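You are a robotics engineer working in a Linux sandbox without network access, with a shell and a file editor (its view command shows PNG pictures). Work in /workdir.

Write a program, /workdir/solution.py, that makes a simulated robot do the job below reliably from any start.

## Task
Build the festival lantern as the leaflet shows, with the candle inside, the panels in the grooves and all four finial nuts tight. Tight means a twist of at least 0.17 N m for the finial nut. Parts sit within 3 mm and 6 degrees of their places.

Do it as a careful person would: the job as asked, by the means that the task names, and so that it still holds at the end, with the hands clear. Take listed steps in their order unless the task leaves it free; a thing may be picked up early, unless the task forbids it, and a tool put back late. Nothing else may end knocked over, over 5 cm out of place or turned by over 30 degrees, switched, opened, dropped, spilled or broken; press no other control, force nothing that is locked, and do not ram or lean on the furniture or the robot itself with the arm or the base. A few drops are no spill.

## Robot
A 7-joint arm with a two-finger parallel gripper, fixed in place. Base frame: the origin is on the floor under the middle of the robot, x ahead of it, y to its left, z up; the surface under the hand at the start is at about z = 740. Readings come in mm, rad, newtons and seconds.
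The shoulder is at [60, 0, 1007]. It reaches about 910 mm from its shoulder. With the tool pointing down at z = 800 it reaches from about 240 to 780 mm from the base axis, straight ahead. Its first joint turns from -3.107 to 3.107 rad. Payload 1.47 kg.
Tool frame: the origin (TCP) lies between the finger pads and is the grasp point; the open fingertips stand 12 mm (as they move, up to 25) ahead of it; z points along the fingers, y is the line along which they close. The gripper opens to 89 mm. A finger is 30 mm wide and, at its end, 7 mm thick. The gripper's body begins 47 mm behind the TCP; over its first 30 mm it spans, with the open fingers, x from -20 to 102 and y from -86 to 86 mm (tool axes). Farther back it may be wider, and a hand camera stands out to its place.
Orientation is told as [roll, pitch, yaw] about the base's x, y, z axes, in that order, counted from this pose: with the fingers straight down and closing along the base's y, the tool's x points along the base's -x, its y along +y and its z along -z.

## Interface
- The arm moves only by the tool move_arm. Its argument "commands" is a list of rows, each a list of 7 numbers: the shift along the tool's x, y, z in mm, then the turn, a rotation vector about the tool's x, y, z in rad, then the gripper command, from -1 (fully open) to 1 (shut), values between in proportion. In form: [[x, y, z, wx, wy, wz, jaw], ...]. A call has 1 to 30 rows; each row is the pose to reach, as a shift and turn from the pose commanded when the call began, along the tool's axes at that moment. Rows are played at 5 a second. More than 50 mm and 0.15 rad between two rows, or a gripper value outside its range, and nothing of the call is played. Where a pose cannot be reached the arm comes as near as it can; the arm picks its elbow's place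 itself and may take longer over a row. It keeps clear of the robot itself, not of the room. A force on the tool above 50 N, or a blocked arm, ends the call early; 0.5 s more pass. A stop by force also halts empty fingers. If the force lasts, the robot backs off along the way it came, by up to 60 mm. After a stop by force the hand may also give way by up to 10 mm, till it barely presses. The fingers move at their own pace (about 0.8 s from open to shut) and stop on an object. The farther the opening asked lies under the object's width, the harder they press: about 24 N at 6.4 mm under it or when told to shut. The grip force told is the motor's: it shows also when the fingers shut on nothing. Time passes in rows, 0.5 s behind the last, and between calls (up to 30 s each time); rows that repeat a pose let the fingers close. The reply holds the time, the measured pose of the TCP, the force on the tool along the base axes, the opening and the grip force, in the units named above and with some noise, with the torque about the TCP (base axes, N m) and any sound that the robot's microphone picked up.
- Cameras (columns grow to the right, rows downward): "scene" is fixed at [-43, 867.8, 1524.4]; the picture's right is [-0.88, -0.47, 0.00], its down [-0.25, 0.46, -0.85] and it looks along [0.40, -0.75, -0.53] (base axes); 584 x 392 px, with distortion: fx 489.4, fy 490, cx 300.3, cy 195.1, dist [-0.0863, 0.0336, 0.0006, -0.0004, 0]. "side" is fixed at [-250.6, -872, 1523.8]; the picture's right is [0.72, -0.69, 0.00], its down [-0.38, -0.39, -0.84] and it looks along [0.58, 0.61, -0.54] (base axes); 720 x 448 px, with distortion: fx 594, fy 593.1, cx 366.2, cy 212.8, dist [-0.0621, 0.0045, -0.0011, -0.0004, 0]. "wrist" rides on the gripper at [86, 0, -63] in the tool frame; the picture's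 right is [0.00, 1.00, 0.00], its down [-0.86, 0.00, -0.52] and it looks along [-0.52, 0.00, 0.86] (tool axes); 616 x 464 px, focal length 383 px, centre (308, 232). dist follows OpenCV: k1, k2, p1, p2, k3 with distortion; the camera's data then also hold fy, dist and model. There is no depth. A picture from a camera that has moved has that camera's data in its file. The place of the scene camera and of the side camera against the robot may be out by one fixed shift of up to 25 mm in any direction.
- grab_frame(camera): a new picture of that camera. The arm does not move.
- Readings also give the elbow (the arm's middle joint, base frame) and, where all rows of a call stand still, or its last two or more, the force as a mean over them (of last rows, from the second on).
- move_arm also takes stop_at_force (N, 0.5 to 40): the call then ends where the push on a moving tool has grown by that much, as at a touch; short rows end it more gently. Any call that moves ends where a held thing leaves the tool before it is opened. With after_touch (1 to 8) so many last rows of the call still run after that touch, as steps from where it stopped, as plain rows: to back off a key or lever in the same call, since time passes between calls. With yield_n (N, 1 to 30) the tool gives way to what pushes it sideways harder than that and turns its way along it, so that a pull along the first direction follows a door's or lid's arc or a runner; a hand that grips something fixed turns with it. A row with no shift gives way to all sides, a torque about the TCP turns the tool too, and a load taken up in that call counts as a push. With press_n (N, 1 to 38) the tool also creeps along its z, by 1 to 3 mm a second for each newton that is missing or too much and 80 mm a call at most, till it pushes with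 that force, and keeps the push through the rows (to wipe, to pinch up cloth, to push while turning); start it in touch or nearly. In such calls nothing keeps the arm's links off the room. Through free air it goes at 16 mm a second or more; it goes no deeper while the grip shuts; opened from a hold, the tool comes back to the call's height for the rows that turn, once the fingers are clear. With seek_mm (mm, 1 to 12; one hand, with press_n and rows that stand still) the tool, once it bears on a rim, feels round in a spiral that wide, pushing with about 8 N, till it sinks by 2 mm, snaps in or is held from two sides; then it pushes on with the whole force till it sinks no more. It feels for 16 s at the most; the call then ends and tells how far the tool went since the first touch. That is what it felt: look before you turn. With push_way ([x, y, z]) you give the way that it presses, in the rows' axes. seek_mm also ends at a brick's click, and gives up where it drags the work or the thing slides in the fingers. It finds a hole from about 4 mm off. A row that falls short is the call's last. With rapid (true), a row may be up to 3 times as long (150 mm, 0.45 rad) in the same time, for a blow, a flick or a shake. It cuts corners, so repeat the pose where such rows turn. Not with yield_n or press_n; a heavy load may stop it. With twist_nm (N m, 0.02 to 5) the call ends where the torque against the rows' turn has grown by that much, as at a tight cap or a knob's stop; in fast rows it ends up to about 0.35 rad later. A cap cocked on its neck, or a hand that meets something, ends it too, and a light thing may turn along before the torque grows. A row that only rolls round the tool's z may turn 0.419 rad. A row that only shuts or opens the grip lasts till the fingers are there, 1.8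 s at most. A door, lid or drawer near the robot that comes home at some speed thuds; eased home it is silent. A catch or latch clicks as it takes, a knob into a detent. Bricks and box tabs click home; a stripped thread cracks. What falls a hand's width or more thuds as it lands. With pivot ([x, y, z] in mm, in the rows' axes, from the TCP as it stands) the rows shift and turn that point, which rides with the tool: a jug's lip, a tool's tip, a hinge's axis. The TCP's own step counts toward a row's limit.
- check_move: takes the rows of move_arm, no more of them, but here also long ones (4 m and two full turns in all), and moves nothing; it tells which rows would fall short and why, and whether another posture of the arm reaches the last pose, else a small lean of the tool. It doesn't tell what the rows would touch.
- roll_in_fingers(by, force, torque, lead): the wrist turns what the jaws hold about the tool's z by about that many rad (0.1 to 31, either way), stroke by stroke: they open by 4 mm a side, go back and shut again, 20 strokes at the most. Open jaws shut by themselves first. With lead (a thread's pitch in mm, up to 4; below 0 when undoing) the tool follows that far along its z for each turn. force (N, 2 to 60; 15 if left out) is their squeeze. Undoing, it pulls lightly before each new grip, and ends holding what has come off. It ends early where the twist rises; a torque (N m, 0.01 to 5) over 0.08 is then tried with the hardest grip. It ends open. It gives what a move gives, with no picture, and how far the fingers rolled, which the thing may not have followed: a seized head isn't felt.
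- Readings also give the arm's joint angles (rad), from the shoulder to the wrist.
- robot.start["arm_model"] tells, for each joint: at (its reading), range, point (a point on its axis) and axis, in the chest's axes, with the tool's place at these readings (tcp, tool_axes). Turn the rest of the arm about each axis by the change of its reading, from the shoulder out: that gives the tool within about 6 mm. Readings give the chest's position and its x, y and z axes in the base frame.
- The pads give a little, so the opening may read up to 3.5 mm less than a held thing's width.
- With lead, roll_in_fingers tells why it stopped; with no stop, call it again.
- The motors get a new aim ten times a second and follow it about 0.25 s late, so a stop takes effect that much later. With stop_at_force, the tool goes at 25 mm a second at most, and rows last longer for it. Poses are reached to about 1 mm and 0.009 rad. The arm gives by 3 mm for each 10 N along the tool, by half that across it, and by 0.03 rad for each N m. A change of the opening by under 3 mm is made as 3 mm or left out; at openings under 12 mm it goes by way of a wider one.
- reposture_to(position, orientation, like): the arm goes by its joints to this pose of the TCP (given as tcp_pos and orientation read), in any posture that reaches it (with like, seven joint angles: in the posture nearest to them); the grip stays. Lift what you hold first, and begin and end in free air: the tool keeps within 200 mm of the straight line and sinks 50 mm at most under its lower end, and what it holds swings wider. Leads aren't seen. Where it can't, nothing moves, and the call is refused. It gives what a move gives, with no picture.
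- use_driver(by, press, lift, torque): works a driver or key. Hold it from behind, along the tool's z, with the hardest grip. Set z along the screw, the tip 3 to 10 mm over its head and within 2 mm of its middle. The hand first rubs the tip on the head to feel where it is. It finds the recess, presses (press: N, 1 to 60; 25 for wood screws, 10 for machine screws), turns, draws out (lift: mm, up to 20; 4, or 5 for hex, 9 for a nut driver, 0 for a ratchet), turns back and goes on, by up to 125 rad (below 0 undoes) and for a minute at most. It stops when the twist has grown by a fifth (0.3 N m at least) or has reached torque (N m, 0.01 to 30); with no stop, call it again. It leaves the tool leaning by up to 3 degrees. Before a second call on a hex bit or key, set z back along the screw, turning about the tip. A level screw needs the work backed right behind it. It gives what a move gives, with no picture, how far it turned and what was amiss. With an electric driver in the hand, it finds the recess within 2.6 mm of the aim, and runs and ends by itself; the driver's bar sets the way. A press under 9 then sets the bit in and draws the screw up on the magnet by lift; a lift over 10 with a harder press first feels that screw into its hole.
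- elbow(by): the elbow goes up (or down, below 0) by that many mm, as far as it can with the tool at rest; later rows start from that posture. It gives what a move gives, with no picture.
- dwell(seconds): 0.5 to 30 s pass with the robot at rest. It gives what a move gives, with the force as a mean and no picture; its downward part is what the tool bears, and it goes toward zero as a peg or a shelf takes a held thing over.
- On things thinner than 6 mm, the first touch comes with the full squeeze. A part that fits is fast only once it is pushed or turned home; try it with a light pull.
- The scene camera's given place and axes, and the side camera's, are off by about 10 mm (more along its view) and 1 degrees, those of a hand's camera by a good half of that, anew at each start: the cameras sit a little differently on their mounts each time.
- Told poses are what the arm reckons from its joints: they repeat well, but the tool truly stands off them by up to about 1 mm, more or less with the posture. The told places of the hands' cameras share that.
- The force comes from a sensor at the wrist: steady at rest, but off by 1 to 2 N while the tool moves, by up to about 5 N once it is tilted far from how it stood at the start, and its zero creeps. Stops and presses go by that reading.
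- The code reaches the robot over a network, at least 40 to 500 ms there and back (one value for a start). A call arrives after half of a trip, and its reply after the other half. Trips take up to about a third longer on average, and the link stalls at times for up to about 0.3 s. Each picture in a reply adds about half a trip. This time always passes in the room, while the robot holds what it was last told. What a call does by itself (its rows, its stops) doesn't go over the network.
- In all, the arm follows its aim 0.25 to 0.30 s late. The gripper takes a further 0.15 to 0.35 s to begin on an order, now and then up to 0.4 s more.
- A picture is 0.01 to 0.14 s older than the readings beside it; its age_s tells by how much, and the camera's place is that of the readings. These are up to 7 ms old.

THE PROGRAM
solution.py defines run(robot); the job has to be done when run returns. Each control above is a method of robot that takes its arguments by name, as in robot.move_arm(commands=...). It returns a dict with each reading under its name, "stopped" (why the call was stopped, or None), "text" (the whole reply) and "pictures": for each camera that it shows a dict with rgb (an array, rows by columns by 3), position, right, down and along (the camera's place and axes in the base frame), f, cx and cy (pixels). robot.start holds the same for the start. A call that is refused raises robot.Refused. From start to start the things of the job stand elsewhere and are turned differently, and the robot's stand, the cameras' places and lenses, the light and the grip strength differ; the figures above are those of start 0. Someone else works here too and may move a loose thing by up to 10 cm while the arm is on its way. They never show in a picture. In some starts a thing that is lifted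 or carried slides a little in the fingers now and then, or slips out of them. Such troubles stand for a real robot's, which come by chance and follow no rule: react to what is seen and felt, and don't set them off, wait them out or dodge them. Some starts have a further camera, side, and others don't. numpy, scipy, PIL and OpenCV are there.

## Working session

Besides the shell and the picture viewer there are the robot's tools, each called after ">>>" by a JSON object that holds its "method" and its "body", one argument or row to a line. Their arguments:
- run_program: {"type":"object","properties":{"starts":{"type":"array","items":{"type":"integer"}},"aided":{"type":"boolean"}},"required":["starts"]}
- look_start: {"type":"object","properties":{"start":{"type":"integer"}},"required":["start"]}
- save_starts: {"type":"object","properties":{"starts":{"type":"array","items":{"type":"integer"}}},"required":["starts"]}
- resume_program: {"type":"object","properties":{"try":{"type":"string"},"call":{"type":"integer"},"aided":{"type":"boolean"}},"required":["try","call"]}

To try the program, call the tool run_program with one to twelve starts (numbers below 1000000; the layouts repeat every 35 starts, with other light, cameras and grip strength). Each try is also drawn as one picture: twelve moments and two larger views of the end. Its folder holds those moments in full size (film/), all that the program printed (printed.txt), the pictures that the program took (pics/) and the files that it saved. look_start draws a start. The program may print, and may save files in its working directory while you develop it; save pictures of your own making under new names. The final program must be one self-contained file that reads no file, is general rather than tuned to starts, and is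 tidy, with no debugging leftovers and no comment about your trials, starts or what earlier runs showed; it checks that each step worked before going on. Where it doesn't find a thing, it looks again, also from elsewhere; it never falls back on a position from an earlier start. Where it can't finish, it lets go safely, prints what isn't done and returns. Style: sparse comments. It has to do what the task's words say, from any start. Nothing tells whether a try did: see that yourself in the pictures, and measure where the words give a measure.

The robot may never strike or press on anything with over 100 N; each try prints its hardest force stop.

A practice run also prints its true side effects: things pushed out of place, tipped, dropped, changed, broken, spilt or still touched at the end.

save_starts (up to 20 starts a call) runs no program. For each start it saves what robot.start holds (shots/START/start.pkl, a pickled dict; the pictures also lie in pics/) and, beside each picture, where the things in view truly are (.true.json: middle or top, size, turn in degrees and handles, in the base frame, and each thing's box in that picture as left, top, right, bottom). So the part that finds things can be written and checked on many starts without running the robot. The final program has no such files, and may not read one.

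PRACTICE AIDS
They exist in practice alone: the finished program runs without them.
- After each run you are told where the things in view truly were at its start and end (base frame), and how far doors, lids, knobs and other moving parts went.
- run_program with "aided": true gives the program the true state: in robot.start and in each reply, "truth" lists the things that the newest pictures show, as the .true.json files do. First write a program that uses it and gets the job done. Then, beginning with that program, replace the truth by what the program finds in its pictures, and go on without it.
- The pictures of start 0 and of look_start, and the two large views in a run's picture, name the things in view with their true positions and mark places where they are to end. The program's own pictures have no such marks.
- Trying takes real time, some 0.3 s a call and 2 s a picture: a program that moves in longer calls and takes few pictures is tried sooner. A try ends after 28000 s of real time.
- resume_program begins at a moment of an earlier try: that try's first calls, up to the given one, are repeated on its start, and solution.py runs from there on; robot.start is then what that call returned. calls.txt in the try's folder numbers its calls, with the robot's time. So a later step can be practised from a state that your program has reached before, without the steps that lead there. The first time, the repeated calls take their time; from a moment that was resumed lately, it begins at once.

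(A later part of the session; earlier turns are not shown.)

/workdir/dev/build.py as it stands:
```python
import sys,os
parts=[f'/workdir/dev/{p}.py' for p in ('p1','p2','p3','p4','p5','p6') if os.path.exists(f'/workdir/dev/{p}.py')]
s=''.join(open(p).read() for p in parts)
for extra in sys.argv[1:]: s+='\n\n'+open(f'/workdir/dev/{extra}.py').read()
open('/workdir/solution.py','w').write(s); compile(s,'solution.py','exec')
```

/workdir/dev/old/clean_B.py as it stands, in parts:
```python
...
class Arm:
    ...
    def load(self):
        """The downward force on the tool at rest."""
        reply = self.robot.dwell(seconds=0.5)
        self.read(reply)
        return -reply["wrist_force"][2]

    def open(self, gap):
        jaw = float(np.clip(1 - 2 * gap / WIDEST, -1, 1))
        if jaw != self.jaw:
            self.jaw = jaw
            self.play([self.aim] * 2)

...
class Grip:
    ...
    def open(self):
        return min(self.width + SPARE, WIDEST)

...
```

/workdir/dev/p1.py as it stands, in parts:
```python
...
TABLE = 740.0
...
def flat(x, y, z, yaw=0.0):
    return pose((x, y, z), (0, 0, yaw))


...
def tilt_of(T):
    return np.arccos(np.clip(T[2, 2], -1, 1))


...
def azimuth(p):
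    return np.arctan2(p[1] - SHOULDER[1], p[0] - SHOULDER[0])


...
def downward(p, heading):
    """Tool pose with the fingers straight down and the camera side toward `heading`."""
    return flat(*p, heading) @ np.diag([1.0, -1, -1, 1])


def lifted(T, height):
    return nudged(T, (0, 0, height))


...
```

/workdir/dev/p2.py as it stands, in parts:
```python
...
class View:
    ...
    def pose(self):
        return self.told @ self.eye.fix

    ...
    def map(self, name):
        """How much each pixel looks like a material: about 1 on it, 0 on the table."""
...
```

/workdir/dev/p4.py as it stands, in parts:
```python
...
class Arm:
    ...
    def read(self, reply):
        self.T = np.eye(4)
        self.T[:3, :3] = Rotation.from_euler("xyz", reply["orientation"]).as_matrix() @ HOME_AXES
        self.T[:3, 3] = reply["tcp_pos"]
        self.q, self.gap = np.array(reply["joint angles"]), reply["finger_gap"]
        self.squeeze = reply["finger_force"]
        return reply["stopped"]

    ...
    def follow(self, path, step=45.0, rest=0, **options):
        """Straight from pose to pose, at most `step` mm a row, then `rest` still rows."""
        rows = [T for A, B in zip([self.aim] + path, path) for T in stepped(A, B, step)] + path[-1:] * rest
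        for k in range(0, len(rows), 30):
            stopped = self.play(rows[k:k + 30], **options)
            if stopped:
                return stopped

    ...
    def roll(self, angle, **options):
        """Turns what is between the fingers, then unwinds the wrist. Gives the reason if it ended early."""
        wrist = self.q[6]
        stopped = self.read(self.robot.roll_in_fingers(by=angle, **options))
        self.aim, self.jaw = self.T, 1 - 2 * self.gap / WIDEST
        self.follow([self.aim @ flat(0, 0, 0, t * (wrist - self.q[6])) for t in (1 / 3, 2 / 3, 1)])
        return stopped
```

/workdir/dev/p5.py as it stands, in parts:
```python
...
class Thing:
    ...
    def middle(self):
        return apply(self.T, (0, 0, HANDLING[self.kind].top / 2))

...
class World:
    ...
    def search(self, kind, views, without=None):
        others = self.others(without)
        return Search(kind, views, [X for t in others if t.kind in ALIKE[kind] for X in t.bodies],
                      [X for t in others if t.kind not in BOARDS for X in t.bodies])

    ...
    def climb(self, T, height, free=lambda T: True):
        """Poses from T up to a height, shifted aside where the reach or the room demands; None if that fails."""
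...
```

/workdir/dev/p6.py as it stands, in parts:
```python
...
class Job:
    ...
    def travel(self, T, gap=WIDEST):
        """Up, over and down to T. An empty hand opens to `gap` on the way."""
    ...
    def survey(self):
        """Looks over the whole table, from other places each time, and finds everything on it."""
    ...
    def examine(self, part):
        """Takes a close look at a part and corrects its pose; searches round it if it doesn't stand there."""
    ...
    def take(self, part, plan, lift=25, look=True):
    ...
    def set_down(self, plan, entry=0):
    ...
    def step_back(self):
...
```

>>> {"method": "run_program", "body": {
  "starts": [1044,1055,1066,1077,1088,1099]
}}

```text
start 1044: the program ran to its end; ended at 1942 s after 829 calls; force stops 0; side effects: none; picture: runs/054_start1044/film.png
truly, at the start (base frame, mm): lantern base middle [325.0, 330.0, 810.0], turned 60.0 degrees; electric candle middle [413.0, 542.0, 774.0], turned 7.0 degrees; lantern roof middle [309.0, 669.0, 767.0], turned 96.0 degrees; grooved post middle [144.0, 526.0, 802.0], turned -59.0 degrees; grooved post middle [180.0, 466.0, 802.0], turned 31.0 degrees; grooved post middle [84.0, 490.0, 802.0], turned 121.0 degrees; grooved post middle [120.0, 430.0, 802.0], turned -149.0 degrees; lantern panel middle [529.0, 84.0, 799.0], turned -44.0 degrees; lantern panel middle [564.0, 119.0, 799.0], turned -44.0 degrees; lantern panel middle [599.0, 155.0, 799.0], turned -44.0 degrees; lantern panel middle [634.0, 191.0, 799.0], turned -44.0 degrees; finial nut middle [505.0, 236.0, 752.0], turned -12.0 degrees; finial nut middle [740.0, 197.0, 752.0], turned 76.0 degrees; finial nut middle [420.0, 178.0, 752.0], turned -139.0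 degrees; finial nut middle [637.0, 359.0, 752.0], turned -24.0 degrees; panel holder middle [582.0, 138.0, 753.0], turned -44.0 degrees
truly, at the end (base frame, mm): lantern base middle [325.0, 331.0, 810.0], turned 60.0 degrees; electric candle middle [325.0, 331.0, 796.0], turned 7.0 degrees; lantern roof middle [325.0, 332.0, 889.0], turned 60.0 degrees; grooved post middle [259.0, 313.0, 812.0], turned -28.0 degrees; grooved post middle [307.0, 397.0, 812.0], turned -120.0 degrees; grooved post middle [342.0, 265.0, 812.0], turned 60.0 degrees; grooved post middle [391.0, 349.0, 812.0], turned 150.0 degrees; lantern panel middle [349.0, 372.0, 814.0], turned -30.0 degrees; lantern panel middle [301.0, 289.0, 814.0], turned -30.0 degrees; lantern panel middle [366.0, 307.0, 814.0], turned 60.0 degrees; lantern panel middle [283.0, 355.0, 814.0], turned 60.0 degrees; finial nut middle [539.0, 250.0, 730.0], turned -107.0 degrees; finial nut middle [307.0, 396.0, 880.0], turned 92.0 degrees; finial nut middle [390.0, 348.0, 880.0], turned -134.0 degrees; finial nut middle [259.0, 313.0, 880.0], turned 11.0 degrees; post holder middle [132.0, 477.0, 755.0], turned -59.0 degrees
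Setback: the post has left the fingers
Setback: the panel has moved
Setback: the nut has left the fingers
Setback: no nut is to be seen
Setback: no nut is to be seen
Setback: no nut is to be seen
Setback: no nut is to be seen
Setback: no nut is to be seen
Setback: no nut is to be seen
Setback: no nut is to be seen
Setback: no nut is to be seen
Not done: 1 x nut to be fitted, 1 x nut to be tightened

start 1055: the program ran to its end; ended at 1685 s after 470 calls; force stops 0; side effects: none; picture: runs/054_start1055/film.png
truly, at the start (base frame, mm): lantern base middle [454.0, 382.0, 810.0], turned -61.0 degrees; electric candle middle [290.0, 236.0, 774.0], turned 152.0 degrees; lantern roof middle [331.0, 527.0, 767.0], turned -136.0 degrees; grooved post middle [174.0, 520.0, 802.0], turned -52.0 degrees; grooved post middle [217.0, 465.0, 802.0], turned 38.0 degrees; grooved post middle [118.0, 477.0, 802.0], turned 128.0 degrees; grooved post middle [161.0, 422.0, 802.0], turned -142.0 degrees; lantern panel middle [548.0, 104.0, 799.0], turned -38.0 degrees; lantern panel middle [579.0, 143.0, 799.0], turned -38.0 degrees; lantern panel middle [609.0, 183.0, 799.0], turned -38.0 degrees; lantern panel middle [640.0, 222.0, 799.0], turned -38.0 degrees; finial nut middle [713.0, 312.0, 752.0], turned -51.0 degrees; finial nut middle [365.0, 239.0, 752.0], turned 51.0 degrees; finial nut middle [778.0, 144.0, 752.0], turned -14.0 degrees; finial nut middle [621.0, 364.0, 752.0], turned 86.0 degrees; post holder middle [168.0, 471.0, 755.0], turned -52.0 degrees
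truly, at the end (base frame, mm): lantern base middle [454.0, 381.0, 810.0], turned -61.0 degrees; electric candle middle [455.0, 382.0, 796.0], turned 136.0 degrees; lantern roof middle [455.0, 382.0, 889.0], turned -151.0 degrees; grooved post middle [389.0, 400.0, 812.0], turned -61.0 degrees; grooved post middle [436.0, 316.0, 812.0], turned 29.0 degrees; grooved post middle [520.0, 363.0, 812.0], turned 120.0 degrees; grooved post middle [473.0, 447.0, 812.0], turned -151.0 degrees; lantern panel middle [496.0, 404.0, 814.0], turned 119.0 degrees; lantern panel middle [412.0, 358.0, 814.0], turned 119.0 degrees; lantern panel middle [431.0, 424.0, 814.0], turned 29.0 degrees; lantern panel middle [478.0, 339.0, 814.0], turned 29.0 degrees; finial nut middle [389.0, 400.0, 880.0], turned -108.0 degrees; finial nut middle [473.0, 447.0, 880.0], turned 83.0 degrees; finial nut middle [520.0, 363.0, 880.0], turned -14.0 degrees; finial nut middle [436.0, 316.0, 880.0], turned 146.0 degrees; leaflet middle [645.0, 591.0, 873.0], turned -51.0 degrees

start 1066: the program ran to its end; ended at 1626 s after 515 calls; force stops 0; side effects: none; picture: runs/054_start1066/film.png
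truly, at the start (base frame, mm): lantern base middle [273.0, 389.0, 810.0], turned 61.0 degrees; electric candle middle [335.0, 234.0, 774.0], turned 12.0 degrees; lantern roof middle [210.0, 641.0, 767.0], turned -68.0 degrees; grooved post middle [99.0, 551.0, 802.0], turned -51.0 degrees; grooved post middle [143.0, 497.0, 802.0], turned 39.0 degrees; grooved post middle [45.0, 506.0, 802.0], turned 129.0 degrees; grooved post middle [89.0, 452.0, 802.0], turned -141.0 degrees; lantern panel middle [456.0, 209.0, 799.0], turned -43.0 degrees; lantern panel middle [490.0, 246.0, 799.0], turned -43.0 degrees; lantern panel middle [524.0, 283.0, 799.0], turned -43.0 degrees; lantern panel middle [558.0, 319.0, 799.0], turned -43.0 degrees; finial nut middle [625.0, 331.0, 752.0], turned -58.0 degrees; finial nut middle [453.0, 116.0, 752.0], turned -159.0 degrees; finial nut middle [509.0, 437.0, 752.0], turned 2.0 degrees; finial nut middle [729.0, 214.0, 752.0], turned -73.0 degrees; panel holder middle [508.0, 265.0, 753.0], turned -43.0 degrees
truly, at the end (base frame, mm): lantern base middle [271.0, 389.0, 810.0], turned 60.0 degrees; electric candle middle [271.0, 389.0, 796.0], turned 27.0 degrees; lantern roof middle [271.0, 389.0, 889.0], turned -120.0 degrees; grooved post middle [205.0, 371.0, 812.0], turned -30.0 degrees; grooved post middle [254.0, 455.0, 812.0], turned -120.0 degrees; grooved post middle [288.0, 323.0, 812.0], turned 60.0 degrees; grooved post middle [337.0, 406.0, 812.0], turned 149.0 degrees; lantern panel middle [295.0, 430.0, 814.0], turned 149.0 degrees; lantern panel middle [246.0, 347.0, 814.0], turned 150.0 degrees; lantern panel middle [230.0, 413.0, 814.0], turned 59.0 degrees; lantern panel middle [312.0, 365.0, 814.0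], turned 60.0 degrees; finial nut middle [289.0, 323.0, 880.0], turned -20.0 degrees; finial nut middle [254.0, 454.0, 880.0], turned -108.0 degrees; finial nut middle [337.0, 406.0, 880.0], turned -7.0 degrees; finial nut middle [206.0, 371.0, 880.0], turned -37.0 degrees; post holder middle [94.0, 501.0, 755.0], turned -51.0 degrees
Setback: no panel is to be seen

start 1077: the program ran to its end; ended at 2049 s after 690 calls; force stops 0; side effects: none; picture: runs/054_start1077/film.png
truly, at the start (base frame, mm): lantern base middle [356.0, 376.0, 810.0], turned -140.0 degrees; electric candle middle [257.0, 745.0, 774.0], turned 40.0 degrees; lantern roof middle [445.0, 638.0, 767.0], turned -131.0 degrees; grooved post middle [270.0, 611.0, 802.0], turned -61.0 degrees; grooved post middle [304.0, 550.0, 802.0], turned 29.0 degrees; grooved post middle [209.0, 577.0, 802.0], turned 119.0 degrees; grooved post middle [243.0, 516.0, 802.0], turned -151.0 degrees; lantern panel middle [559.0, 209.0, 799.0], turned -44.0 degrees; lantern panel middle [594.0, 244.0, 799.0], turned -44.0 degrees; lantern panel middle [629.0, 280.0, 799.0], turned -44.0 degrees; lantern panel middle [664.0, 316.0, 799.0], turned -44.0 degrees; finial nut middle [537.0, 325.0, 752.0], turned -103.0 degrees; finial nut middle [475.0, 293.0, 752.0], turned -30.0 degrees; finial nut middle [460.0, 436.0, 752.0], turned -62.0 degrees; finial nut middle [573.0, 458.0, 752.0], turned 2.0 degrees; panel holder middle [612.0, 263.0, 753.0], turned -44.0 degrees
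truly, at the end (base frame, mm): lantern base middle [358.0, 371.0, 810.0], turned -143.0 degrees; electric candle middle [357.0, 371.0, 796.0], turned -12.0 degrees; lantern roof middle [358.0, 371.0, 889.0], turned -143.0 degrees; grooved post middle [290.0, 381.0, 812.0], turned -53.0 degrees; grooved post middle [348.0, 304.0, 812.0], turned 37.0 degrees; grooved post middle [425.0, 362.0, 812.0], turned 127.0 degrees; grooved post middle [368.0, 439.0, 812.0], turned -143.0 degrees; lantern panel middle [396.0, 400.0, 814.0], turned 127.0 degrees; lantern panel middle [319.0, 342.0, 814.0], turned 127.0 degrees; lantern panel middle [329.0, 409.0, 814.0], turned 37.0 degrees; lantern panel middle [386.0, 333.0, 814.0], turned 37.0 degrees; finial nut middle [348.0, 304.0, 880.0], turned -110.0 degrees; finial nut middle [367.0, 439.0, 880.0], turned 100.0 degrees; finial nut middle [425.0, 362.0, 880.0], turned -98.0 degrees; finial nut middle [291.0, 381.0, 880.0], turned -36.0 degrees; post holder middle [257.0, 563.0, 755.0], turned -61.0 degrees
Setback: the nut has moved
Setback: the nut isn't down in its seat

start 1088: the program ran to its end; ended at 1571 s after 458 calls; force stops 0; side effects: none; picture: runs/054_start1088/film.png
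truly, at the start (base frame, mm): lantern base middle [419.0, -97.0, 810.0], turned -10.0 degrees; electric candle middle [387.0, 305.0, 774.0], turned -108.0 degrees; lantern roof middle [546.0, 196.0, 767.0], turned 35.0 degrees; grooved post middle [377.0, 139.0, 802.0], turned -93.0 degrees; grooved post middle [374.0, 69.0, 802.0], turned -3.0 degrees; grooved post middle [307.0, 142.0, 802.0], turned 87.0 degrees; grooved post middle [304.0, 73.0, 802.0], turned 177.0 degrees; lantern panel middle [435.0, -299.0, 799.0], turned -85.0 degrees; lantern panel middle [484.0, -295.0, 799.0], turned -85.0 degrees; lantern panel middle [534.0, -290.0, 799.0], turned -85.0 degrees; lantern panel middle [584.0, -286.0, 799.0], turned -85.0 degrees; finial nut middle [519.0, -486.0, 752.0], turned -99.0 degrees; finial nut middle [576.0, -169.0, 752.0], turned -134.0 degrees; finial nut middle [346.0, -470.0, 752.0], turned -75.0 degrees; finial nut middle [310.0, -308.0, 752.0], turned 18.0 degrees; finial holder middle [509.0, -444.0, 750.0], turned -72.0 degrees
truly, at the end (base frame, mm): lantern base middle [419.0, -96.0, 810.0], turned -9.0 degrees; electric candle middle [419.0, -97.0, 796.0], turned -163.0 degrees; lantern roof middle [419.0, -97.0, 889.0], turned -9.0 degrees; grooved post middle [379.0, -41.0, 812.0], turned -99.0 degrees; grooved post middle [363.0, -136.0, 812.0], turned -10.0 degrees; grooved post middle [458.0, -152.0, 812.0], turned 81.0 degrees; grooved post middle [474.0, -57.0, 812.0], turned 171.0 degrees; lantern panel middle [466.0, -104.0, 814.0], turned -99.0 degrees; lantern panel middle [371.0, -89.0, 814.0], turned -99.0 degrees; lantern panel middle [411.0, -144.0, 814.0], turned -10.0 degrees; lantern panel middle [427.0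, -49.0, 814.0], turned -9.0 degrees; finial nut middle [363.0, -136.0, 880.0], turned 0.0 degrees; finial nut middle [474.0, -57.0, 880.0], turned -127.0 degrees; finial nut middle [379.0, -41.0, 880.0], turned -51.0 degrees; finial nut middle [458.0, -152.0, 880.0], turned 28.0 degrees; panel holder middle [504.0, -293.0, 753.0], turned -84.0 degrees

start 1099: the program ran to its end; ended at 1551 s after 470 calls; force stops 0; side effects: none; picture: runs/054_start1099/film.png
truly, at the start (base frame, mm): lantern base middle [484.0, 375.0, 810.0], turned -121.0 degrees; electric candle middle [534.0, 228.0, 774.0], turned -143.0 degrees; lantern roof middle [434.0, 717.0, 767.0], turned -145.0 degrees; grooved post middle [214.0, 625.0, 802.0], turned -27.0 degrees; grooved post middle [277.0, 593.0, 802.0], turned 63.0 degrees; grooved post middle [183.0, 562.0, 802.0], turned 153.0 degrees; grooved post middle [246.0, 531.0, 802.0], turned -117.0 degrees; lantern panel middle [631.0, 200.0, 799.0], turned -46.0 degrees; lantern panel middle [667.0, 235.0, 799.0], turned -46.0 degrees; lantern panel middle [703.0, 270.0, 799.0], turned -46.0 degrees; lantern panel middle [739.0, 305.0, 799.0], turned -46.0 degrees; finial nut middle [474.0, 154.0, 752.0], turned -41.0 degrees; finial nut middle [769.0, 89.0, 752.0], turned -153.0 degrees; finial nut middle [530.0, 118.0, 752.0], turned -4.0 degrees; finial nut middle [686.0, 76.0, 764.0], turned -147.0 degrees; finial holder middle [728.0, 158.0, 750.0], turned -42.0 degrees
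truly, at the end (base frame, mm): lantern base middle [484.0, 376.0, 810.0], turned -121.0 degrees; electric candle middle [484.0, 376.0, 796.0], turned -129.0 degrees; lantern roof middle [485.0, 376.0, 889.0], turned -121.0 degrees; grooved post middle [419.0, 359.0, 812.0], turned -29.0 degrees; grooved post middle [501.0, 310.0, 812.0], turned 60.0 degrees; grooved post middle [550.0, 392.0, 812.0], turned 149.0 degrees; grooved post middle [468.0, 442.0, 812.0], turned -123.0 degrees; lantern panel middle [509.0, 417.0, 814.0], turned -31.0 degrees; lantern panel middle [460.0, 335.0, 814.0], turned -31.0 degrees; lantern panel middle [525.0, 351.0, 814.0], turned 59.0 degrees; lantern panel middle [443.0, 400.0, 814.0], turned -121.0 degrees; finial nut middle [418.0, 359.0, 880.0], turned -23.0 degrees; finial nut middle [468.0, 442.0, 880.0], turned -93.0 degrees; finial nut middle [550.0, 392.0, 880.0], turned 16.0 degrees; finial nut middle [501.0, 310.0, 880.0], turned -25.0 degrees; leaflet middle [719.0, 538.0, 873.0], turned -40.0 degrees
```

```bash
cd /workdir
python3 - <<'E'
import json,glob,os
fs=sorted(glob.glob('/workdir/runs/054_start1044/pics/*_wrist.json'))
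for f in fs:
    k=int(os.path.basename(f).split('_')[0])
    if 395<k<560: print(k,[round(x) for x in json.load(open(f))['position']],end=' | ')
E
grep -n roll runs/054_start1044/calls.txt | head -20 | cut -d: -f2 | tr '\n' ';'
```

```text
404 [326, 430, 1048] | 413 [393, 277, 1093] | 416 [378, 398, 1093] | 419 [377, 604, 964] | 422 [325, 714, 981] | 427 [297, 750, 923] | 434 [367, 406, 1024] | 454 [458, 103, 952] | 457 [496, 219, 952] | 460 [494, 222, 892] | 469 [451, 409, 988] | 505 [541, 161, 952] | 509 [576, 279, 952] | 513 [579, 280, 892] | 524 [78, 542, 1279] | 527 [306, 483, 1278] | 530 [487, 334, 1278] | 533 [588, 123, 1278] | 536 [590, -112, 1278] | 539 [494, -326, 1278] | 542 [315, -479, 1278] | 546 [519, 151, 1073] | 549 [589, 253, 1072] | 552 [485, 320, 1072] | 555 [421, 214, 1073] | 558 [701, 300, 952] | 429 846.2 s roll_in_fingers;432 916.1 s roll_in_fingers;435 937.0 s roll_in_fingers;438 957.6 s roll_in_fingers;441 979.2 s roll_in_fingers;444 1008.5 s roll_in_fingers;528 1211.9 s roll_in_fingers;531 1281.2 s roll_in_fingers;534 1302.7 s roll_in_fingers;537 1321.9 s roll_in_fingers;540 1339.1 s roll_in_fingers;576 1464.9 s roll_in_fingers;579 1533.4 s roll_in_fingers;582 1554.5 s roll_in_fingers;585 1566.6 s roll_in_fingers;588 1579.7 s roll_in_fingers;591 1596.2 s roll_in_fingers;
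```

```bash
cd /workdir && sed -n 452,476p runs/054_start1044/calls.txt | tr '\n' ';'; echo; for r in 030_start53 030_start56; do grep -B4 -A1 "nut has left" runs/$r/log.txt | cut -c1-190; done; grep -h -B1 "nut has left" runs/0[245]*/log.txt | grep SETBACK | cut -c1-130; cat dev/x10.py | head -40
```

```text
452 1022.0 s move_arm;453 1023.9 s move_arm;454 1026.4 s reposture_to;455 1027.3 s move_arm;456 1027.4 s grab_frame;457 1030.0 s reposture_to;458 1030.8 s move_arm;459 1030.9 s grab_frame;460 1035.2 s move_arm;461 1036.1 s reposture_to;462 1039.3 s move_arm;463 1039.4 s grab_frame;464 1043.7 s move_arm;465 1044.8 s dwell;466 1046.2 s move_arm;467 1047.9 s move_arm;468 1049.5 s move_arm;469 1051.0 s move_arm;470 1052.4 s move_arm;471 1054.3 s move_arm;472 1057.1 s reposture_to;473 1058.7 s move_arm;474 1058.9 s grab_frame;475 1061.1 s reposture_to;476 1062.7 s move_arm;
[589s c296] examine 55 nut (385.0,125.5,740.1 y0.0 t0) [385.  125.5 752.1] TRUE [385.0, 125.0, 752.0] y-28.0 t0
[598s c300]   recheck 56 (385.4,125.3,740.1 y0.0 t0) 0.3
[606s c303] take nut (385.0,125.5,768.1 y15.0 t180) leave (382.6,494.2,901.7 y65.7 t180) early 0 gap 22.1 grip 0.9
[607s c304] stop: stopped in row 1: the held thing left the tool; the commanded pose is now the measured one
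[609s c305] !! SETBACK in travel the nut has left the fingers (385.1,125.2,798.3 y15.0 t180) gap 38.9
[635s c328]   lantern 63 (389.4,427.7,740.0 y50.7 t0) d1.1 share 0.86/342
[802s c399] examine 86 nut (743.7,254.3,740.5 y0.0 t0) [743.7 254.3 752.5] TRUE [744.0, 255.0, 752.0] y45.0 t0
[812s c404]   recheck 87 (743.9,254.5,740.5 y0.0 t0) 0.3
[820s c407] take nut (742.8,254.1,770.2 y15.0 t170) leave (344.8,412.6,903.4 y7.8 t170) early 0 gap 24.0 grip 27.7
[822s c408] stop: stopped in row 4: the held thing left the tool; the commanded pose is now the measured one
[824s c409] !! SETBACK in travel the nut has left the fingers (719.1,312.2,831.7 y14.1 t170) gap 38.9
[853s c432]   lantern 94 (399.6,371.0,740.0 y7.9 t0) d0.8 share 0.67/245
[1271s c577] !! SETBACK in take the nut has left the fingers (611.0,69.5,793.7 y0.0 t180) gap 0.0
[940s c417] !! SETBACK in travel the nut has left the fingers (322.4,-380.1,889.7 y-59.8 t180) gap 38.9
[954s c470] !! SETBACK in travel the nut has left the fingers (324.4,560.2,940.6 y64.7 t170) gap 38.8
[676s c343] !! SETBACK in advance the nut has left the fingers (648.9,181.6,823.2 y33.5 t180) gap 38.9
[899s c458] !! SETBACK in advance the nut has left the fingers (487.3,194.5,926.9 y19.6 t180) gap 38.9
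[1040s c533] !! SETBACK in advance the nut has left the fingers (463.3,217.0,938.6 y37.1 t170) gap 38.9
[1330s c674] !! SETBACK in travel the nut has left the fingers (469.6,509.8,849.3 y-87.0 t178) gap 38.9
[828s c366] !! SETBACK in travel the nut has left the fingers (607.7,83.7,802.0 y-20.4 t144) gap 38.9
[578s c297] !! SETBACK in travel the nut has left the fingers (607.7,229.6,818.2 y31.7 t180) gap 38.8
[808s c436] !! SETBACK in travel the nut has left the fingers (508.7,415.8,816.6 y30.6 t180) gap 38.8
[791s c397] !! SETBACK in travel the nut has left the fingers (536.6,396.5,960.1 y55.7 t180) gap 38.8
[928s c472] !! SETBACK in take the nut has left the fingers (755.8,181.7,794.1 y15.2 t170) gap 38.8
import pickle
np.set_printoptions(precision=2,suppress=True,linewidth=170)
def run(robot):
    s0=pickle.load(open('/workdir/shots/18/start.pkl','rb'))
    for k in ('arm_model','chest position'): robot.start.setdefault(k,s0[k])
    A=Arm(robot); A.jaw=1-2*43/WIDEST
    def st(t): print(t,A.p,A.force,A.gap,A.reply['finger_force'],(A.reply['stopped'] or '')[:50],A.reply.get('sound',''))
    if np.linalg.norm(A.p-[385,125,768])>3: return
    A.open(0); st('shut')
    A.open(A.gap-1.5); st('eased')
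    A.follow([lifted(A.aim,10)],step=8,rest=2); st('lifted')
    A.follow([lifted(A.aim,-14)],step=1.5,stop_at_force=6); st('down')
    A.open(40); A.follow([lifted(A.aim,30)],step=8)
```

```bash
cd /workdir && cat > dev/x13.py <<'E'
def run(robot):
    print([l for l in robot.start['text'].splitlines() if not l.startswith(('chest','joint','elbow'))])
    r=robot.grab_frame(camera='wrist'); print([(q['centre'],q['yaw'],q['tilt']) for q in r['truth'] if 'finial nut' in q['name']])
E
python3 dev/build.py x13
```

```text
(no output)
```

>>> {"method": "resume_program", "body": {
  "try": "054_start1044",
  "call": 469,
  "aided": true
}}

```text
start 1044: the program ran to its end; ended at 1051 s after 1 calls; force stops 0; side effects: none; picture: runs/055_start1044/film.png
truly, at the start (base frame, mm): lantern base middle [325.0, 330.0, 810.0], turned 60.0 degrees; electric candle middle [413.0, 542.0, 774.0], turned 7.0 degrees; lantern roof middle [309.0, 669.0, 767.0], turned 96.0 degrees; grooved post middle [144.0, 526.0, 802.0], turned -59.0 degrees; grooved post middle [180.0, 466.0, 802.0], turned 31.0 degrees; grooved post middle [84.0, 490.0, 802.0], turned 121.0 degrees; grooved post middle [120.0, 430.0, 802.0], turned -149.0 degrees; lantern panel middle [529.0, 84.0, 799.0], turned -44.0 degrees; lantern panel middle [564.0, 119.0, 799.0], turned -44.0 degrees; lantern panel middle [599.0, 155.0, 799.0], turned -44.0 degrees; lantern panel middle [634.0, 191.0, 799.0], turned -44.0 degrees; finial nut middle [505.0, 236.0, 752.0], turned -12.0 degrees; finial nut middle [740.0, 197.0, 752.0], turned 76.0 degrees; finial nut middle [420.0, 178.0, 752.0], turned -139.0 degrees; finial nut middle [637.0, 359.0, 752.0], turned -24.0 degrees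; panel holder middle [582.0, 138.0, 753.0], turned -44.0 degrees
truly, at the end (base frame, mm): lantern base middle [326.0, 330.0, 810.0], turned 60.0 degrees; electric candle middle [326.0, 331.0, 796.0], turned 7.0 degrees; lantern roof middle [325.0, 331.0, 889.0], turned 60.0 degrees; grooved post middle [260.0, 313.0, 812.0], turned -29.0 degrees; grooved post middle [308.0, 397.0, 812.0], turned -121.0 degrees; grooved post middle [343.0, 265.0, 812.0], turned 60.0 degrees; grooved post middle [391.0, 348.0, 812.0], turned 150.0 degrees; lantern panel middle [350.0, 372.0, 814.0], turned -30.0 degrees; lantern panel middle [302.0, 289.0, 814.0], turned -30.0 degrees; lantern panel middle [367.0, 307.0, 814.0], turned 60.0 degrees; lantern panel middle [284.0, 355.0, 814.0], turned 60.0 degrees; finial nut middle [538.0, 256.0, 730.0], turned -105.0 degrees; finial nut middle [740.0, 197.0, 752.0], turned 76.0 degrees; finial nut middle [391.0, 348.0, 880.0], turned -135.0 degrees; finial nut middle [637.0, 359.0, 752.0], turned -24.0 degrees; panel holder middle [580.0, 136.0, 753.0], turned -43.0 degrees
['time_s: 1051.0', 'tcp_pos: [504.6, 236.2, 793.3]', 'orientation: [0.0, 0.004, -2.618]', 'wrist_force: [-0.3, -0.4, 0.1]', 'mean force: [-0.34, -0.43, 0.08]', 'wrist_torque: [0.08, -0.04, -0.02]', 'finger_gap: 39.2', 'finger_force: 0.1']
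[([538.0, 256.0, 730.0], -105.0, 180), ([740.0, 197.0, 752.0], 76.0, 0), ([391.0, 348.0, 880.0], -135.0, 0), ([637.0, 359.0, 752.0], -24.0, 0)]
```

```bash
cd /workdir && python3 dev/build.py; ls runs/055_start1044/pics; cat /tmp/pm.py
```

```text
521_wrist.json
521_wrist.png
import sys,cv2,numpy as np
run=sys.argv[1]; cols=int(sys.argv[2]); ims=[]
for k in sys.argv[3:]:
    im=cv2.imread(f'/workdir/runs/{run}/pics/{int(k):03d}_wrist.png'); cv2.putText(im,k,(5,25),0,.9,(0,255,0),2); ims.append(im)
while len(ims)%cols: ims.append(ims[0]*0)
M=np.vstack([np.hstack(ims[i:i+cols]) for i in range(0,len(ims),cols)])
s=min(1,1850/M.shape[1]); cv2.imwrite('/tmp/pm.png',cv2.resize(M,None,fx=s,fy=s,interpolation=cv2.INTER_AREA))
```

```bash
cd /workdir && cat > /tmp/s3.py <<'E'
import re,glob,pickle,numpy as np,os
for f in sorted(glob.glob('/workdir/runs/0[2-5]*/log.txt')):
    L=open(f).read().splitlines(); hits=[(i,l) for i,l in enumerate(L) if 'nut has left' in l]
    if not hits or not os.path.exists(f.replace('log.txt','shots.pkl')): continue
    S=pickle.load(open(f.replace('log.txt','shots.pkl'),'rb'))['shots']
    for i,l in hits:
        t=float(re.match(r'\[(\d+)s',l)[1]); x,y,z,yaw,tl=map(float,re.search(r'\(([-\d.]+),([-\d.]+),([-\d.]+) y([-\d.]+) t(\d+)',l).groups())
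        tr=[q for s in S if t<s['t']<t+60 for q in s['truth'] or [] if q['name']=='finial nut' and not 878<q['centre'][2]<888]
        if not tr: print(f,'none'); continue
        q=min(tr,key=lambda q:np.hypot(q['centre'][0]-x,q['centre'][1]-y)); d=np.array(q['centre'][:2])-[x,y]; a=np.radians(yaw)
        print(f.split('/')[3],'DROP' if any('DROP' in k for k in L[i-2:i]) else 'slip',f'h{z-768:.0f} t{tl:.0f} along x {d@[np.cos(a),np.sin(a)]:.0f} y {d@[-np.sin(a),np.cos(a)]:.0f} z',q['centre'][2],'tilt',q['tilt'],'yaw',q['yaw'])
E
python3 /tmp/s3.py; grep -h -E "lifted|eased|shut" runs/03[1-7]*/printed.txt | head -12
```

```text
022_start0 slip h122 t180 along x -41 y 94 z 752.0 tilt 0 yaw 141.0
028_start36 slip h34 t144 along x 47 y -6 z 752.0 tilt 0 yaw 119.0
028_start41 slip h50 t180 along x 37 y 8 z 752.0 tilt 0 yaw -16.0
028_start41 slip h49 t180 along x 51 y -11 z 752.0 tilt 0 yaw 163.0
030_start53 slip h30 t180 along x 42 y 1 z 730.0 tilt 180 yaw -118.0
030_start56 slip h64 t170 along x 15 y -85 z 730.0 tilt 180 yaw -3.0
053_start77 slip h192 t180 along x -8 y -43 z 752.0 tilt 0 yaw 34.0
053_start77 slip h26 t170 along x 1 y -0 z 752.0 tilt 0 yaw 109.0
shut 604.6 [384.8 125.3 768.3] [-0.7  0.3  0.9] 23.2 18.8  
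lifted 606.4 [385.1 125.6 793.2] [-0.6  0.3  0.6] 20.7 0.1 stopped in row 4: the held thing left the tool; th 
shut 604.4 [384.8 125.3 768.3] [-0.6  0.2  0.7] 23.2 28.2  
lifted 605.8 [385.2 125.4 793.1] [-0.6  0.1  0. ] 23.2 28.1  
shut 604.4 [384.8 125.3 768.3] [-0.6  0.2  0.7] 23.2 28.2  
lifted 605.8 [385.3 125.2 827.9] [-0.6  0.  -0.2] 23.2 28.1  
shut 604.4 [384.8 125.3 768.3] [-0.6  0.2  0.7] 23.2 28.2  
lifted 605.8 [385.2 125.2 878. ] [-0.6  0.  -0.1] 23.2 28.1  
shut 604.6 [384.8 125.3 768.3] [-0.7  0.3  0.9] 23.2 18.8  
lifted 606.2 [385.5 125.5 828.4] [-0.7  0.2  0.3] 23.2 18.7  
shut 604.6 [384.8 125.3 768.3] [-0.6  0.3  0.8] 23.2 18.8  
lifted 606.0 [385.4 125.1 878. ] [-0.5  0.   0.3] 23.2 18.7  
```

```bash
cd /workdir && grep -r -i -l -E "thud|sound|heard" runs/*/printed.txt runs/*/log.txt | head; grep -r -h -i -E "thud|heard|sound" runs/*/printed.txt runs/*/log.txt | cut -c1-160 | sort | uniq -c | head -12; python3 - <<'E'
import pickle
A=pickle.load(open('/workdir/dev/all.pkl','rb'))
print(sorted({(x['tilt'],x['centre'][2]) for s in A for x in A[s] if x['name']=='finial nut'}))
E
```

```text
[(0, 752.0), (0, 764.0), (42, 754.0), (90, 752.0), (138, 750.0)]
```

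```bash
cd /workdir && cat > dev/x13.py <<'E'
def run(robot):
    np.set_printoptions(precision=1,suppress=True)
    J=Job(robot); A,W=J.arm,J.world
    A.follow(W.climb(A.aim,TABLE+380)); J.survey()
    def tr(p):
        r=robot.grab_frame(camera='wrist'); q=min((q for q in r['truth'] if q['name']=='finial nut'),key=lambda q:np.linalg.norm(np.array(q['centre'])-p)); return q['centre'],q['yaw'],q['tilt']
    nut=min((t for t in W.loose if t.kind=='nut'),key=lambda t:np.linalg.norm(t.middle-[569,154,752])); J.examine(nut)
    T=downward([*nut.middle[:2],768.1],azimuth(nut.middle))
    for turn in (0,np.pi/12):
        U=T@flat(0,0,0,turn); J.travel(lifted(U,50),43); A.follow([U],step=4,stop_at_force=5)
        for w in (23.8,23.5,23.2,22.9,22.6,22.0):
            A.open(0); g=A.gap; A.open(w); A.load(); print(f'turn {turn:.2f} shut {g} ease {w}: gap {A.gap} squeeze {A.squeeze}')
        A.open(43); print(tr(A.p))
    nut=min((t for t in W.loose if t.kind=='nut'),key=lambda t:np.linalg.norm(t.middle-[623,84,750])); J.examine(nut)
    print('tilt',np.degrees(tilt_of(nut.T)))
    plan=W.plan(nut,[flat(480,90,764,k*np.pi/6)@pose(w=(np.pi,0,0)) for k in range(12)],0)
    J.take(nut,plan); J.set_down(plan); A.load(); print('dome down',tr(A.p)); J.step_back()
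E
python3 dev/build.py x13
```

```text
(no output)
```

>>> {"method": "run_program", "body": {
  "starts": [2],
  "aided": true
}}

```text
start 2: the program ran to its end; ended at 182 s after 113 calls; force stops 0; side effects: lantern nut1 on the floor; picture: runs/056_start2/film.png
truly, at the start (base frame, mm): lantern base middle [438.0, 445.0, 810.0], turned -80.0 degrees; electric candle middle [208.0, 477.0, 774.0], turned -89.0 degrees; lantern roof middle [452.0, 748.0, 767.0], turned 167.0 degrees; grooved post middle [189.0, 659.0, 802.0], turned -55.0 degrees; grooved post middle [228.0, 601.0, 802.0], turned 35.0 degrees; grooved post middle [131.0, 619.0, 802.0], turned 125.0 degrees; grooved post middle [171.0, 562.0, 802.0], turned -145.0 degrees; lantern panel middle [500.0, 268.0, 799.0], turned -58.0 degrees; lantern panel middle [542.0, 294.0, 799.0], turned -58.0 degrees; lantern panel middle [584.0, 321.0, 799.0], turned -58.0 degrees; lantern panel middle [627.0, 348.0, 799.0], turned -58.0 degrees; finial nut middle [569.0, 154.0, 752.0], turned 121.0 degrees; finial nut middle [623.0, 84.0, 750.0], turned 125.0 degrees; finial nut middle [803.0, 202.0, 752.0], turned 168.0 degrees; finial nut middle [672.0, 240.0, 752.0], turned -47.0 degrees; panel holder middle [564.0, 308.0, 753.0], turned -58.0 degrees
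truly, at the end (base frame, mm): lantern base middle [438.0, 445.0, 810.0], turned -80.0 degrees; electric candle middle [208.0, 477.0, 774.0], turned -89.0 degrees; lantern roof middle [452.0, 748.0, 767.0], turned 167.0 degrees; grooved post middle [189.0, 659.0, 802.0], turned -55.0 degrees; grooved post middle [228.0, 601.0, 802.0], turned 35.0 degrees; grooved post middle [131.0, 619.0, 802.0], turned 125.0 degrees; grooved post middle [171.0, 562.0, 802.0], turned -145.0 degrees; lantern panel middle [500.0, 268.0, 799.0], turned -58.0 degrees; lantern panel middle [542.0, 294.0, 799.0], turned -58.0 degrees; lantern panel middle [584.0, 321.0, 799.0], turned -58.0 degrees; lantern panel middle [627.0, 348.0, 799.0], turned -58.0 degrees; finial nut middle [569.0, 154.0, 752.0], turned 121.0 degrees; finial nut middle [284.0, 127.0, 10.0], turned -39.0 degrees; finial nut middle [803.0, 202.0, 752.0], turned 168.0 degrees; finial nut middle [672.0, 240.0, 752.0], turned -47.0 degrees; panel holder middle [564.0, 308.0, 753.0], turned -58.0 degrees
turn 0.00 shut 23.1 ease 23.8: gap 23.8 squeeze 0.1
turn 0.00 shut 23.1 ease 23.5: gap 24.1 squeeze 0.2
turn 0.00 shut 23.1 ease 23.2: gap 23.8 squeeze 0.1
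turn 0.00 shut 23.1 ease 22.9: gap 23.1 squeeze 1.5
turn 0.00 shut 23.1 ease 22.6: gap 23.1 squeeze 1.7
turn 0.00 shut 23.1 ease 22.0: gap 23.1 squeeze 16.1
([569.0, 153.0, 752.0], 121.0, 0)
turn 0.26 shut 24.1 ease 23.8: gap 24.1 squeeze 0.0
turn 0.26 shut 24.1 ease 23.5: gap 24.1 squeeze 0.0
turn 0.26 shut 24.1 ease 23.2: gap 24.1 squeeze 1.9
turn 0.26 shut 24.1 ease 22.9: gap 24.1 squeeze 1.3
turn 0.26 shut 24.1 ease 22.6: gap 24.1 squeeze 18.1
turn 0.26 shut 24.1 ease 22.0: gap 24.1 squeeze 17.2
([569.0, 154.0, 752.0], 121.0, 0)
tilt 138.0255328470153
dome down ([569.0, 154.0, 752.0], 121.0, 0)
```

```bash
cd /workdir
python3 - <<'E'
import cv2,glob,numpy as np
a=cv2.imread('/workdir/runs/056_start2/film.png'); b=cv2.imread(sorted(glob.glob('/workdir/runs/056_start2/pics/*wrist.png'))[-1])
cv2.imwrite('/tmp/s1.png',np.hstack([a[600:1000,:640],cv2.resize(b,(531,400))]))
E
```

```text
(no output)
```

View /tmp/s1.png

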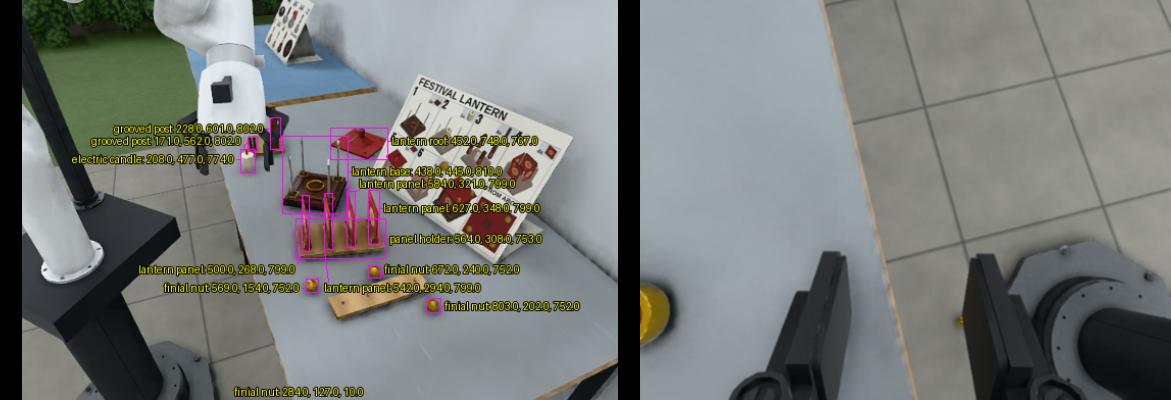

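```bash
cd /workdir && cp dev/x13.py dev/x14.py && cat > dev/x13.py <<'E'
def run(robot):
    def show(r): print([l for l in r['text'].splitlines() if not l.startswith(('chest','joint','elbow','orient','wrist_t'))],[k for k in r if 'so' in k or 'hear' in k])
    show(robot.start)
    for _ in range(3):
        r=robot.grab_frame(camera='wrist'); print([(q['centre'],q['yaw'],q['tilt']) for q in r['truth'] if 'finial nut' in q['name']][:1])
    show(robot.dwell(seconds=0.5))
E
python3 dev/build.py x13
```

```text
(no output)
```

>>> {"method": "resume_program", "body": {
  "try": "054_start1044",
  "call": 468,
  "aided": true
}}

```text
start 1044: the program ran to its end; ended at 1051 s after 4 calls; force stops 0; side effects: none; picture: runs/057_start1044/film.png
truly, at the start (base frame, mm): lantern base middle [325.0, 330.0, 810.0], turned 60.0 degrees; electric candle middle [413.0, 542.0, 774.0], turned 7.0 degrees; lantern roof middle [309.0, 669.0, 767.0], turned 96.0 degrees; grooved post middle [144.0, 526.0, 802.0], turned -59.0 degrees; grooved post middle [180.0, 466.0, 802.0], turned 31.0 degrees; grooved post middle [84.0, 490.0, 802.0], turned 121.0 degrees; grooved post middle [120.0, 430.0, 802.0], turned -149.0 degrees; lantern panel middle [529.0, 84.0, 799.0], turned -44.0 degrees; lantern panel middle [564.0, 119.0, 799.0], turned -44.0 degrees; lantern panel middle [599.0, 155.0, 799.0], turned -44.0 degrees; lantern panel middle [634.0, 191.0, 799.0], turned -44.0 degrees; finial nut middle [505.0, 236.0, 752.0], turned -12.0 degrees; finial nut middle [740.0, 197.0, 752.0], turned 76.0 degrees; finial nut middle [420.0, 178.0, 752.0], turned -139.0 degrees; finial nut middle [637.0, 359.0, 752.0], turned -24.0 degrees; panel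 holder middle [582.0, 138.0, 753.0], turned -44.0 degrees
truly, at the end (base frame, mm): lantern base middle [326.0, 330.0, 810.0], turned 60.0 degrees; electric candle middle [326.0, 331.0, 796.0], turned 7.0 degrees; lantern roof middle [325.0, 331.0, 889.0], turned 60.0 degrees; grooved post middle [260.0, 313.0, 812.0], turned -29.0 degrees; grooved post middle [308.0, 397.0, 812.0], turned -121.0 degrees; grooved post middle [343.0, 265.0, 812.0], turned 60.0 degrees; grooved post middle [391.0, 348.0, 812.0], turned 150.0 degrees; lantern panel middle [350.0, 372.0, 814.0], turned -30.0 degrees; lantern panel middle [302.0, 289.0, 814.0], turned -30.0 degrees; lantern panel middle [367.0, 307.0, 814.0], turned 60.0 degrees; lantern panel middle [284.0, 355.0, 814.0], turned 60.0 degrees; finial nut middle [538.0, 256.0, 730.0], turned -105.0 degrees; finial nut middle [740.0, 197.0, 752.0], turned 76.0 degrees; finial nut middle [391.0, 348.0, 880.0], turned -135.0 degrees; finial nut middle [637.0, 359.0, 752.0], turned -24.0 degrees; panel holder middle [580.0, 136.0, 753.0], turned -43.0 degrees
['time_s: 1049.5', 'tcp_pos: [504.6, 236.2, 793.4]', 'wrist_force: [-0.3, -0.4, 0.2]', 'finger_gap: 22.1', 'finger_force: 0.1', 'stopped in row 4: the held thing left the tool; the commanded pose is now the measured one'] []
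[([538.0, 255.0, 749.0], -105.0, 179)]
[([538.0, 255.0, 749.0], -105.0, 180)]
[]
['time_s: 1051.0', 'tcp_pos: [504.6, 236.2, 793.4]', 'wrist_force: [-0.4, -0.4, 0.1]', 'mean force: [-0.35, -0.43, 0.08]', 'finger_gap: 22.1', 'finger_force: 0.0'] []
```

```bash
cd /workdir && python3 dev/build.py
```

```text
(no output)
```

```bash
cd /workdir
for r in 022_start0 028_start36 028_start41 053_start77; do grep -E "examine.* nut|take nut|nut has left" runs/$r/log.txt | grep -B2 -A1 "nut has left" | cut -c1-150 | sed -E 's/leave \([^)]*\)//; s/\[ *[-0-9. ]*\] TRUE/T/'; echo; done; cat runs/031*/printed.txt | cut -c1-200
```

```text
[914s c408] examine 85 nut (322.7,-380.0,739.7 y0.0 t0) T [323.0, -380.0, 752.0] y130.0 t0
[936s c415] take nut (322.7,-380.0,767.7 y-60.0 t180)  early 0 gap 23.7 grip 23.9
[940s c417] !! SETBACK in travel the nut has left the fingers (322.4,-380.1,889.7 y-59.8 t180) gap 38.9
[1011s c457] examine 99 nut (382.9,-297.5,739.8 y0.0 t0) T [383.0, -297.0, 752.0] y141.0 t0

[791s c355] examine 70 nut (786.6,37.9,757.3 y-25.7 t138) T [783.0, 30.0, 750.0] y114.0 t138
[817s c363] take nut (778.6,21.2,766.5 y64.3 t120)  early 8 gap 23.3 grip 28.3
[828s c366] !! SETBACK in travel the nut has left the fingers (607.7,83.7,802.0 y-20.4 t144) gap 38.9
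[896s c407] examine 84 nut (649.3,62.2,740.1 y0.0 t0) T [650.0, 62.0, 752.0] y119.0 t0

[557s c288] examine 58 nut (649.1,269.8,739.9 y0.0 t0) T [649.0, 270.0, 752.0] y-24.0 t0
[574s c295] take nut (649.1,269.8,767.9 y30.0 t180)  early 0 gap 23.6 grip 27.8
[578s c297] !! SETBACK in travel the nut has left the fingers (607.7,229.6,818.2 y31.7 t180) gap 38.8
[633s c338] examine 72 nut (636.2,-1.7,740.3 y0.0 t0) T [636.0, -1.0, 752.0] y89.0 t0
--
[789s c427] examine 94 nut (555.1,423.3,741.4 y0.0 t0) T [555.0, 424.0, 752.0] y137.0 t0
[804s c434] take nut (555.1,423.3,769.4 y15.0 t180)  early 0 gap 23.9 grip 27.5
[808s c436] !! SETBACK in travel the nut has left the fingers (508.7,415.8,816.6 y30.6 t180) gap 38.8
[858s c477] examine 108 nut (558.0,432.0,740.8 y0.0 t0) T [558.0, 432.0, 752.0] y163.0 t0

[765s c386] examine 77 nut (715.0,99.6,739.6 y0.0 t0) T [716.0, 99.0, 752.0] y-40.0 t0
[784s c395] take nut (715.0,99.6,767.6 y15.0 t180)  early 0 gap 23.9 grip 18.5
[791s c397] !! SETBACK in travel the nut has left the fingers (536.6,396.5,960.1 y55.7 t180) gap 38.8
[855s c437] examine 91 nut (566.8,367.0,740.1 y0.0 t0) T [568.0, 366.0, 752.0] y34.0 t0
[875s c446] take nut (568.2,365.6,771.2 y-45.0 t160)  early 0 gap 23.6 grip 19.2
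[907s c461] examine 95 nut (756.9,182.0,739.6 y0.0 t0) T [757.0, 182.0, 752.0] y108.0 t0
[928s c472] !! SETBACK in take the nut has left the fingers (755.8,181.7,794.1 y15.2 t170) gap 38.8
[990s c514] examine 109 nut (756.5,181.8,740.4 y0.0 t0) T [757.0, 182.0, 752.0] y109.0 t0

start 602.7 [384.9 125.4 768.2] [-0.6  0.2  0.7] 43.2 0.1  
shut 604.6 [384.8 125.3 768.3] [-0.7  0.3  0.9] 23.2 18.8  
lifted 606.4 [385.1 125.6 793.2] [-0.6  0.3  0.6] 20.7 0.1 stopped in row 4: the held thing left the tool; th 
[([387.0, 125.0, 752.0], 0)]
on 607.6 [384.6 125.3 803.5] [-0.3 -0.1  0.5] 20.7 0.0  
[([387.0, 125.0, 752.0], 0)]
on 608.8 [384.6 125.5 813.2] [-0.8  0.3  0.6] 20.7 0.0  
[([387.0, 125.0, 752.0], 0)]
```

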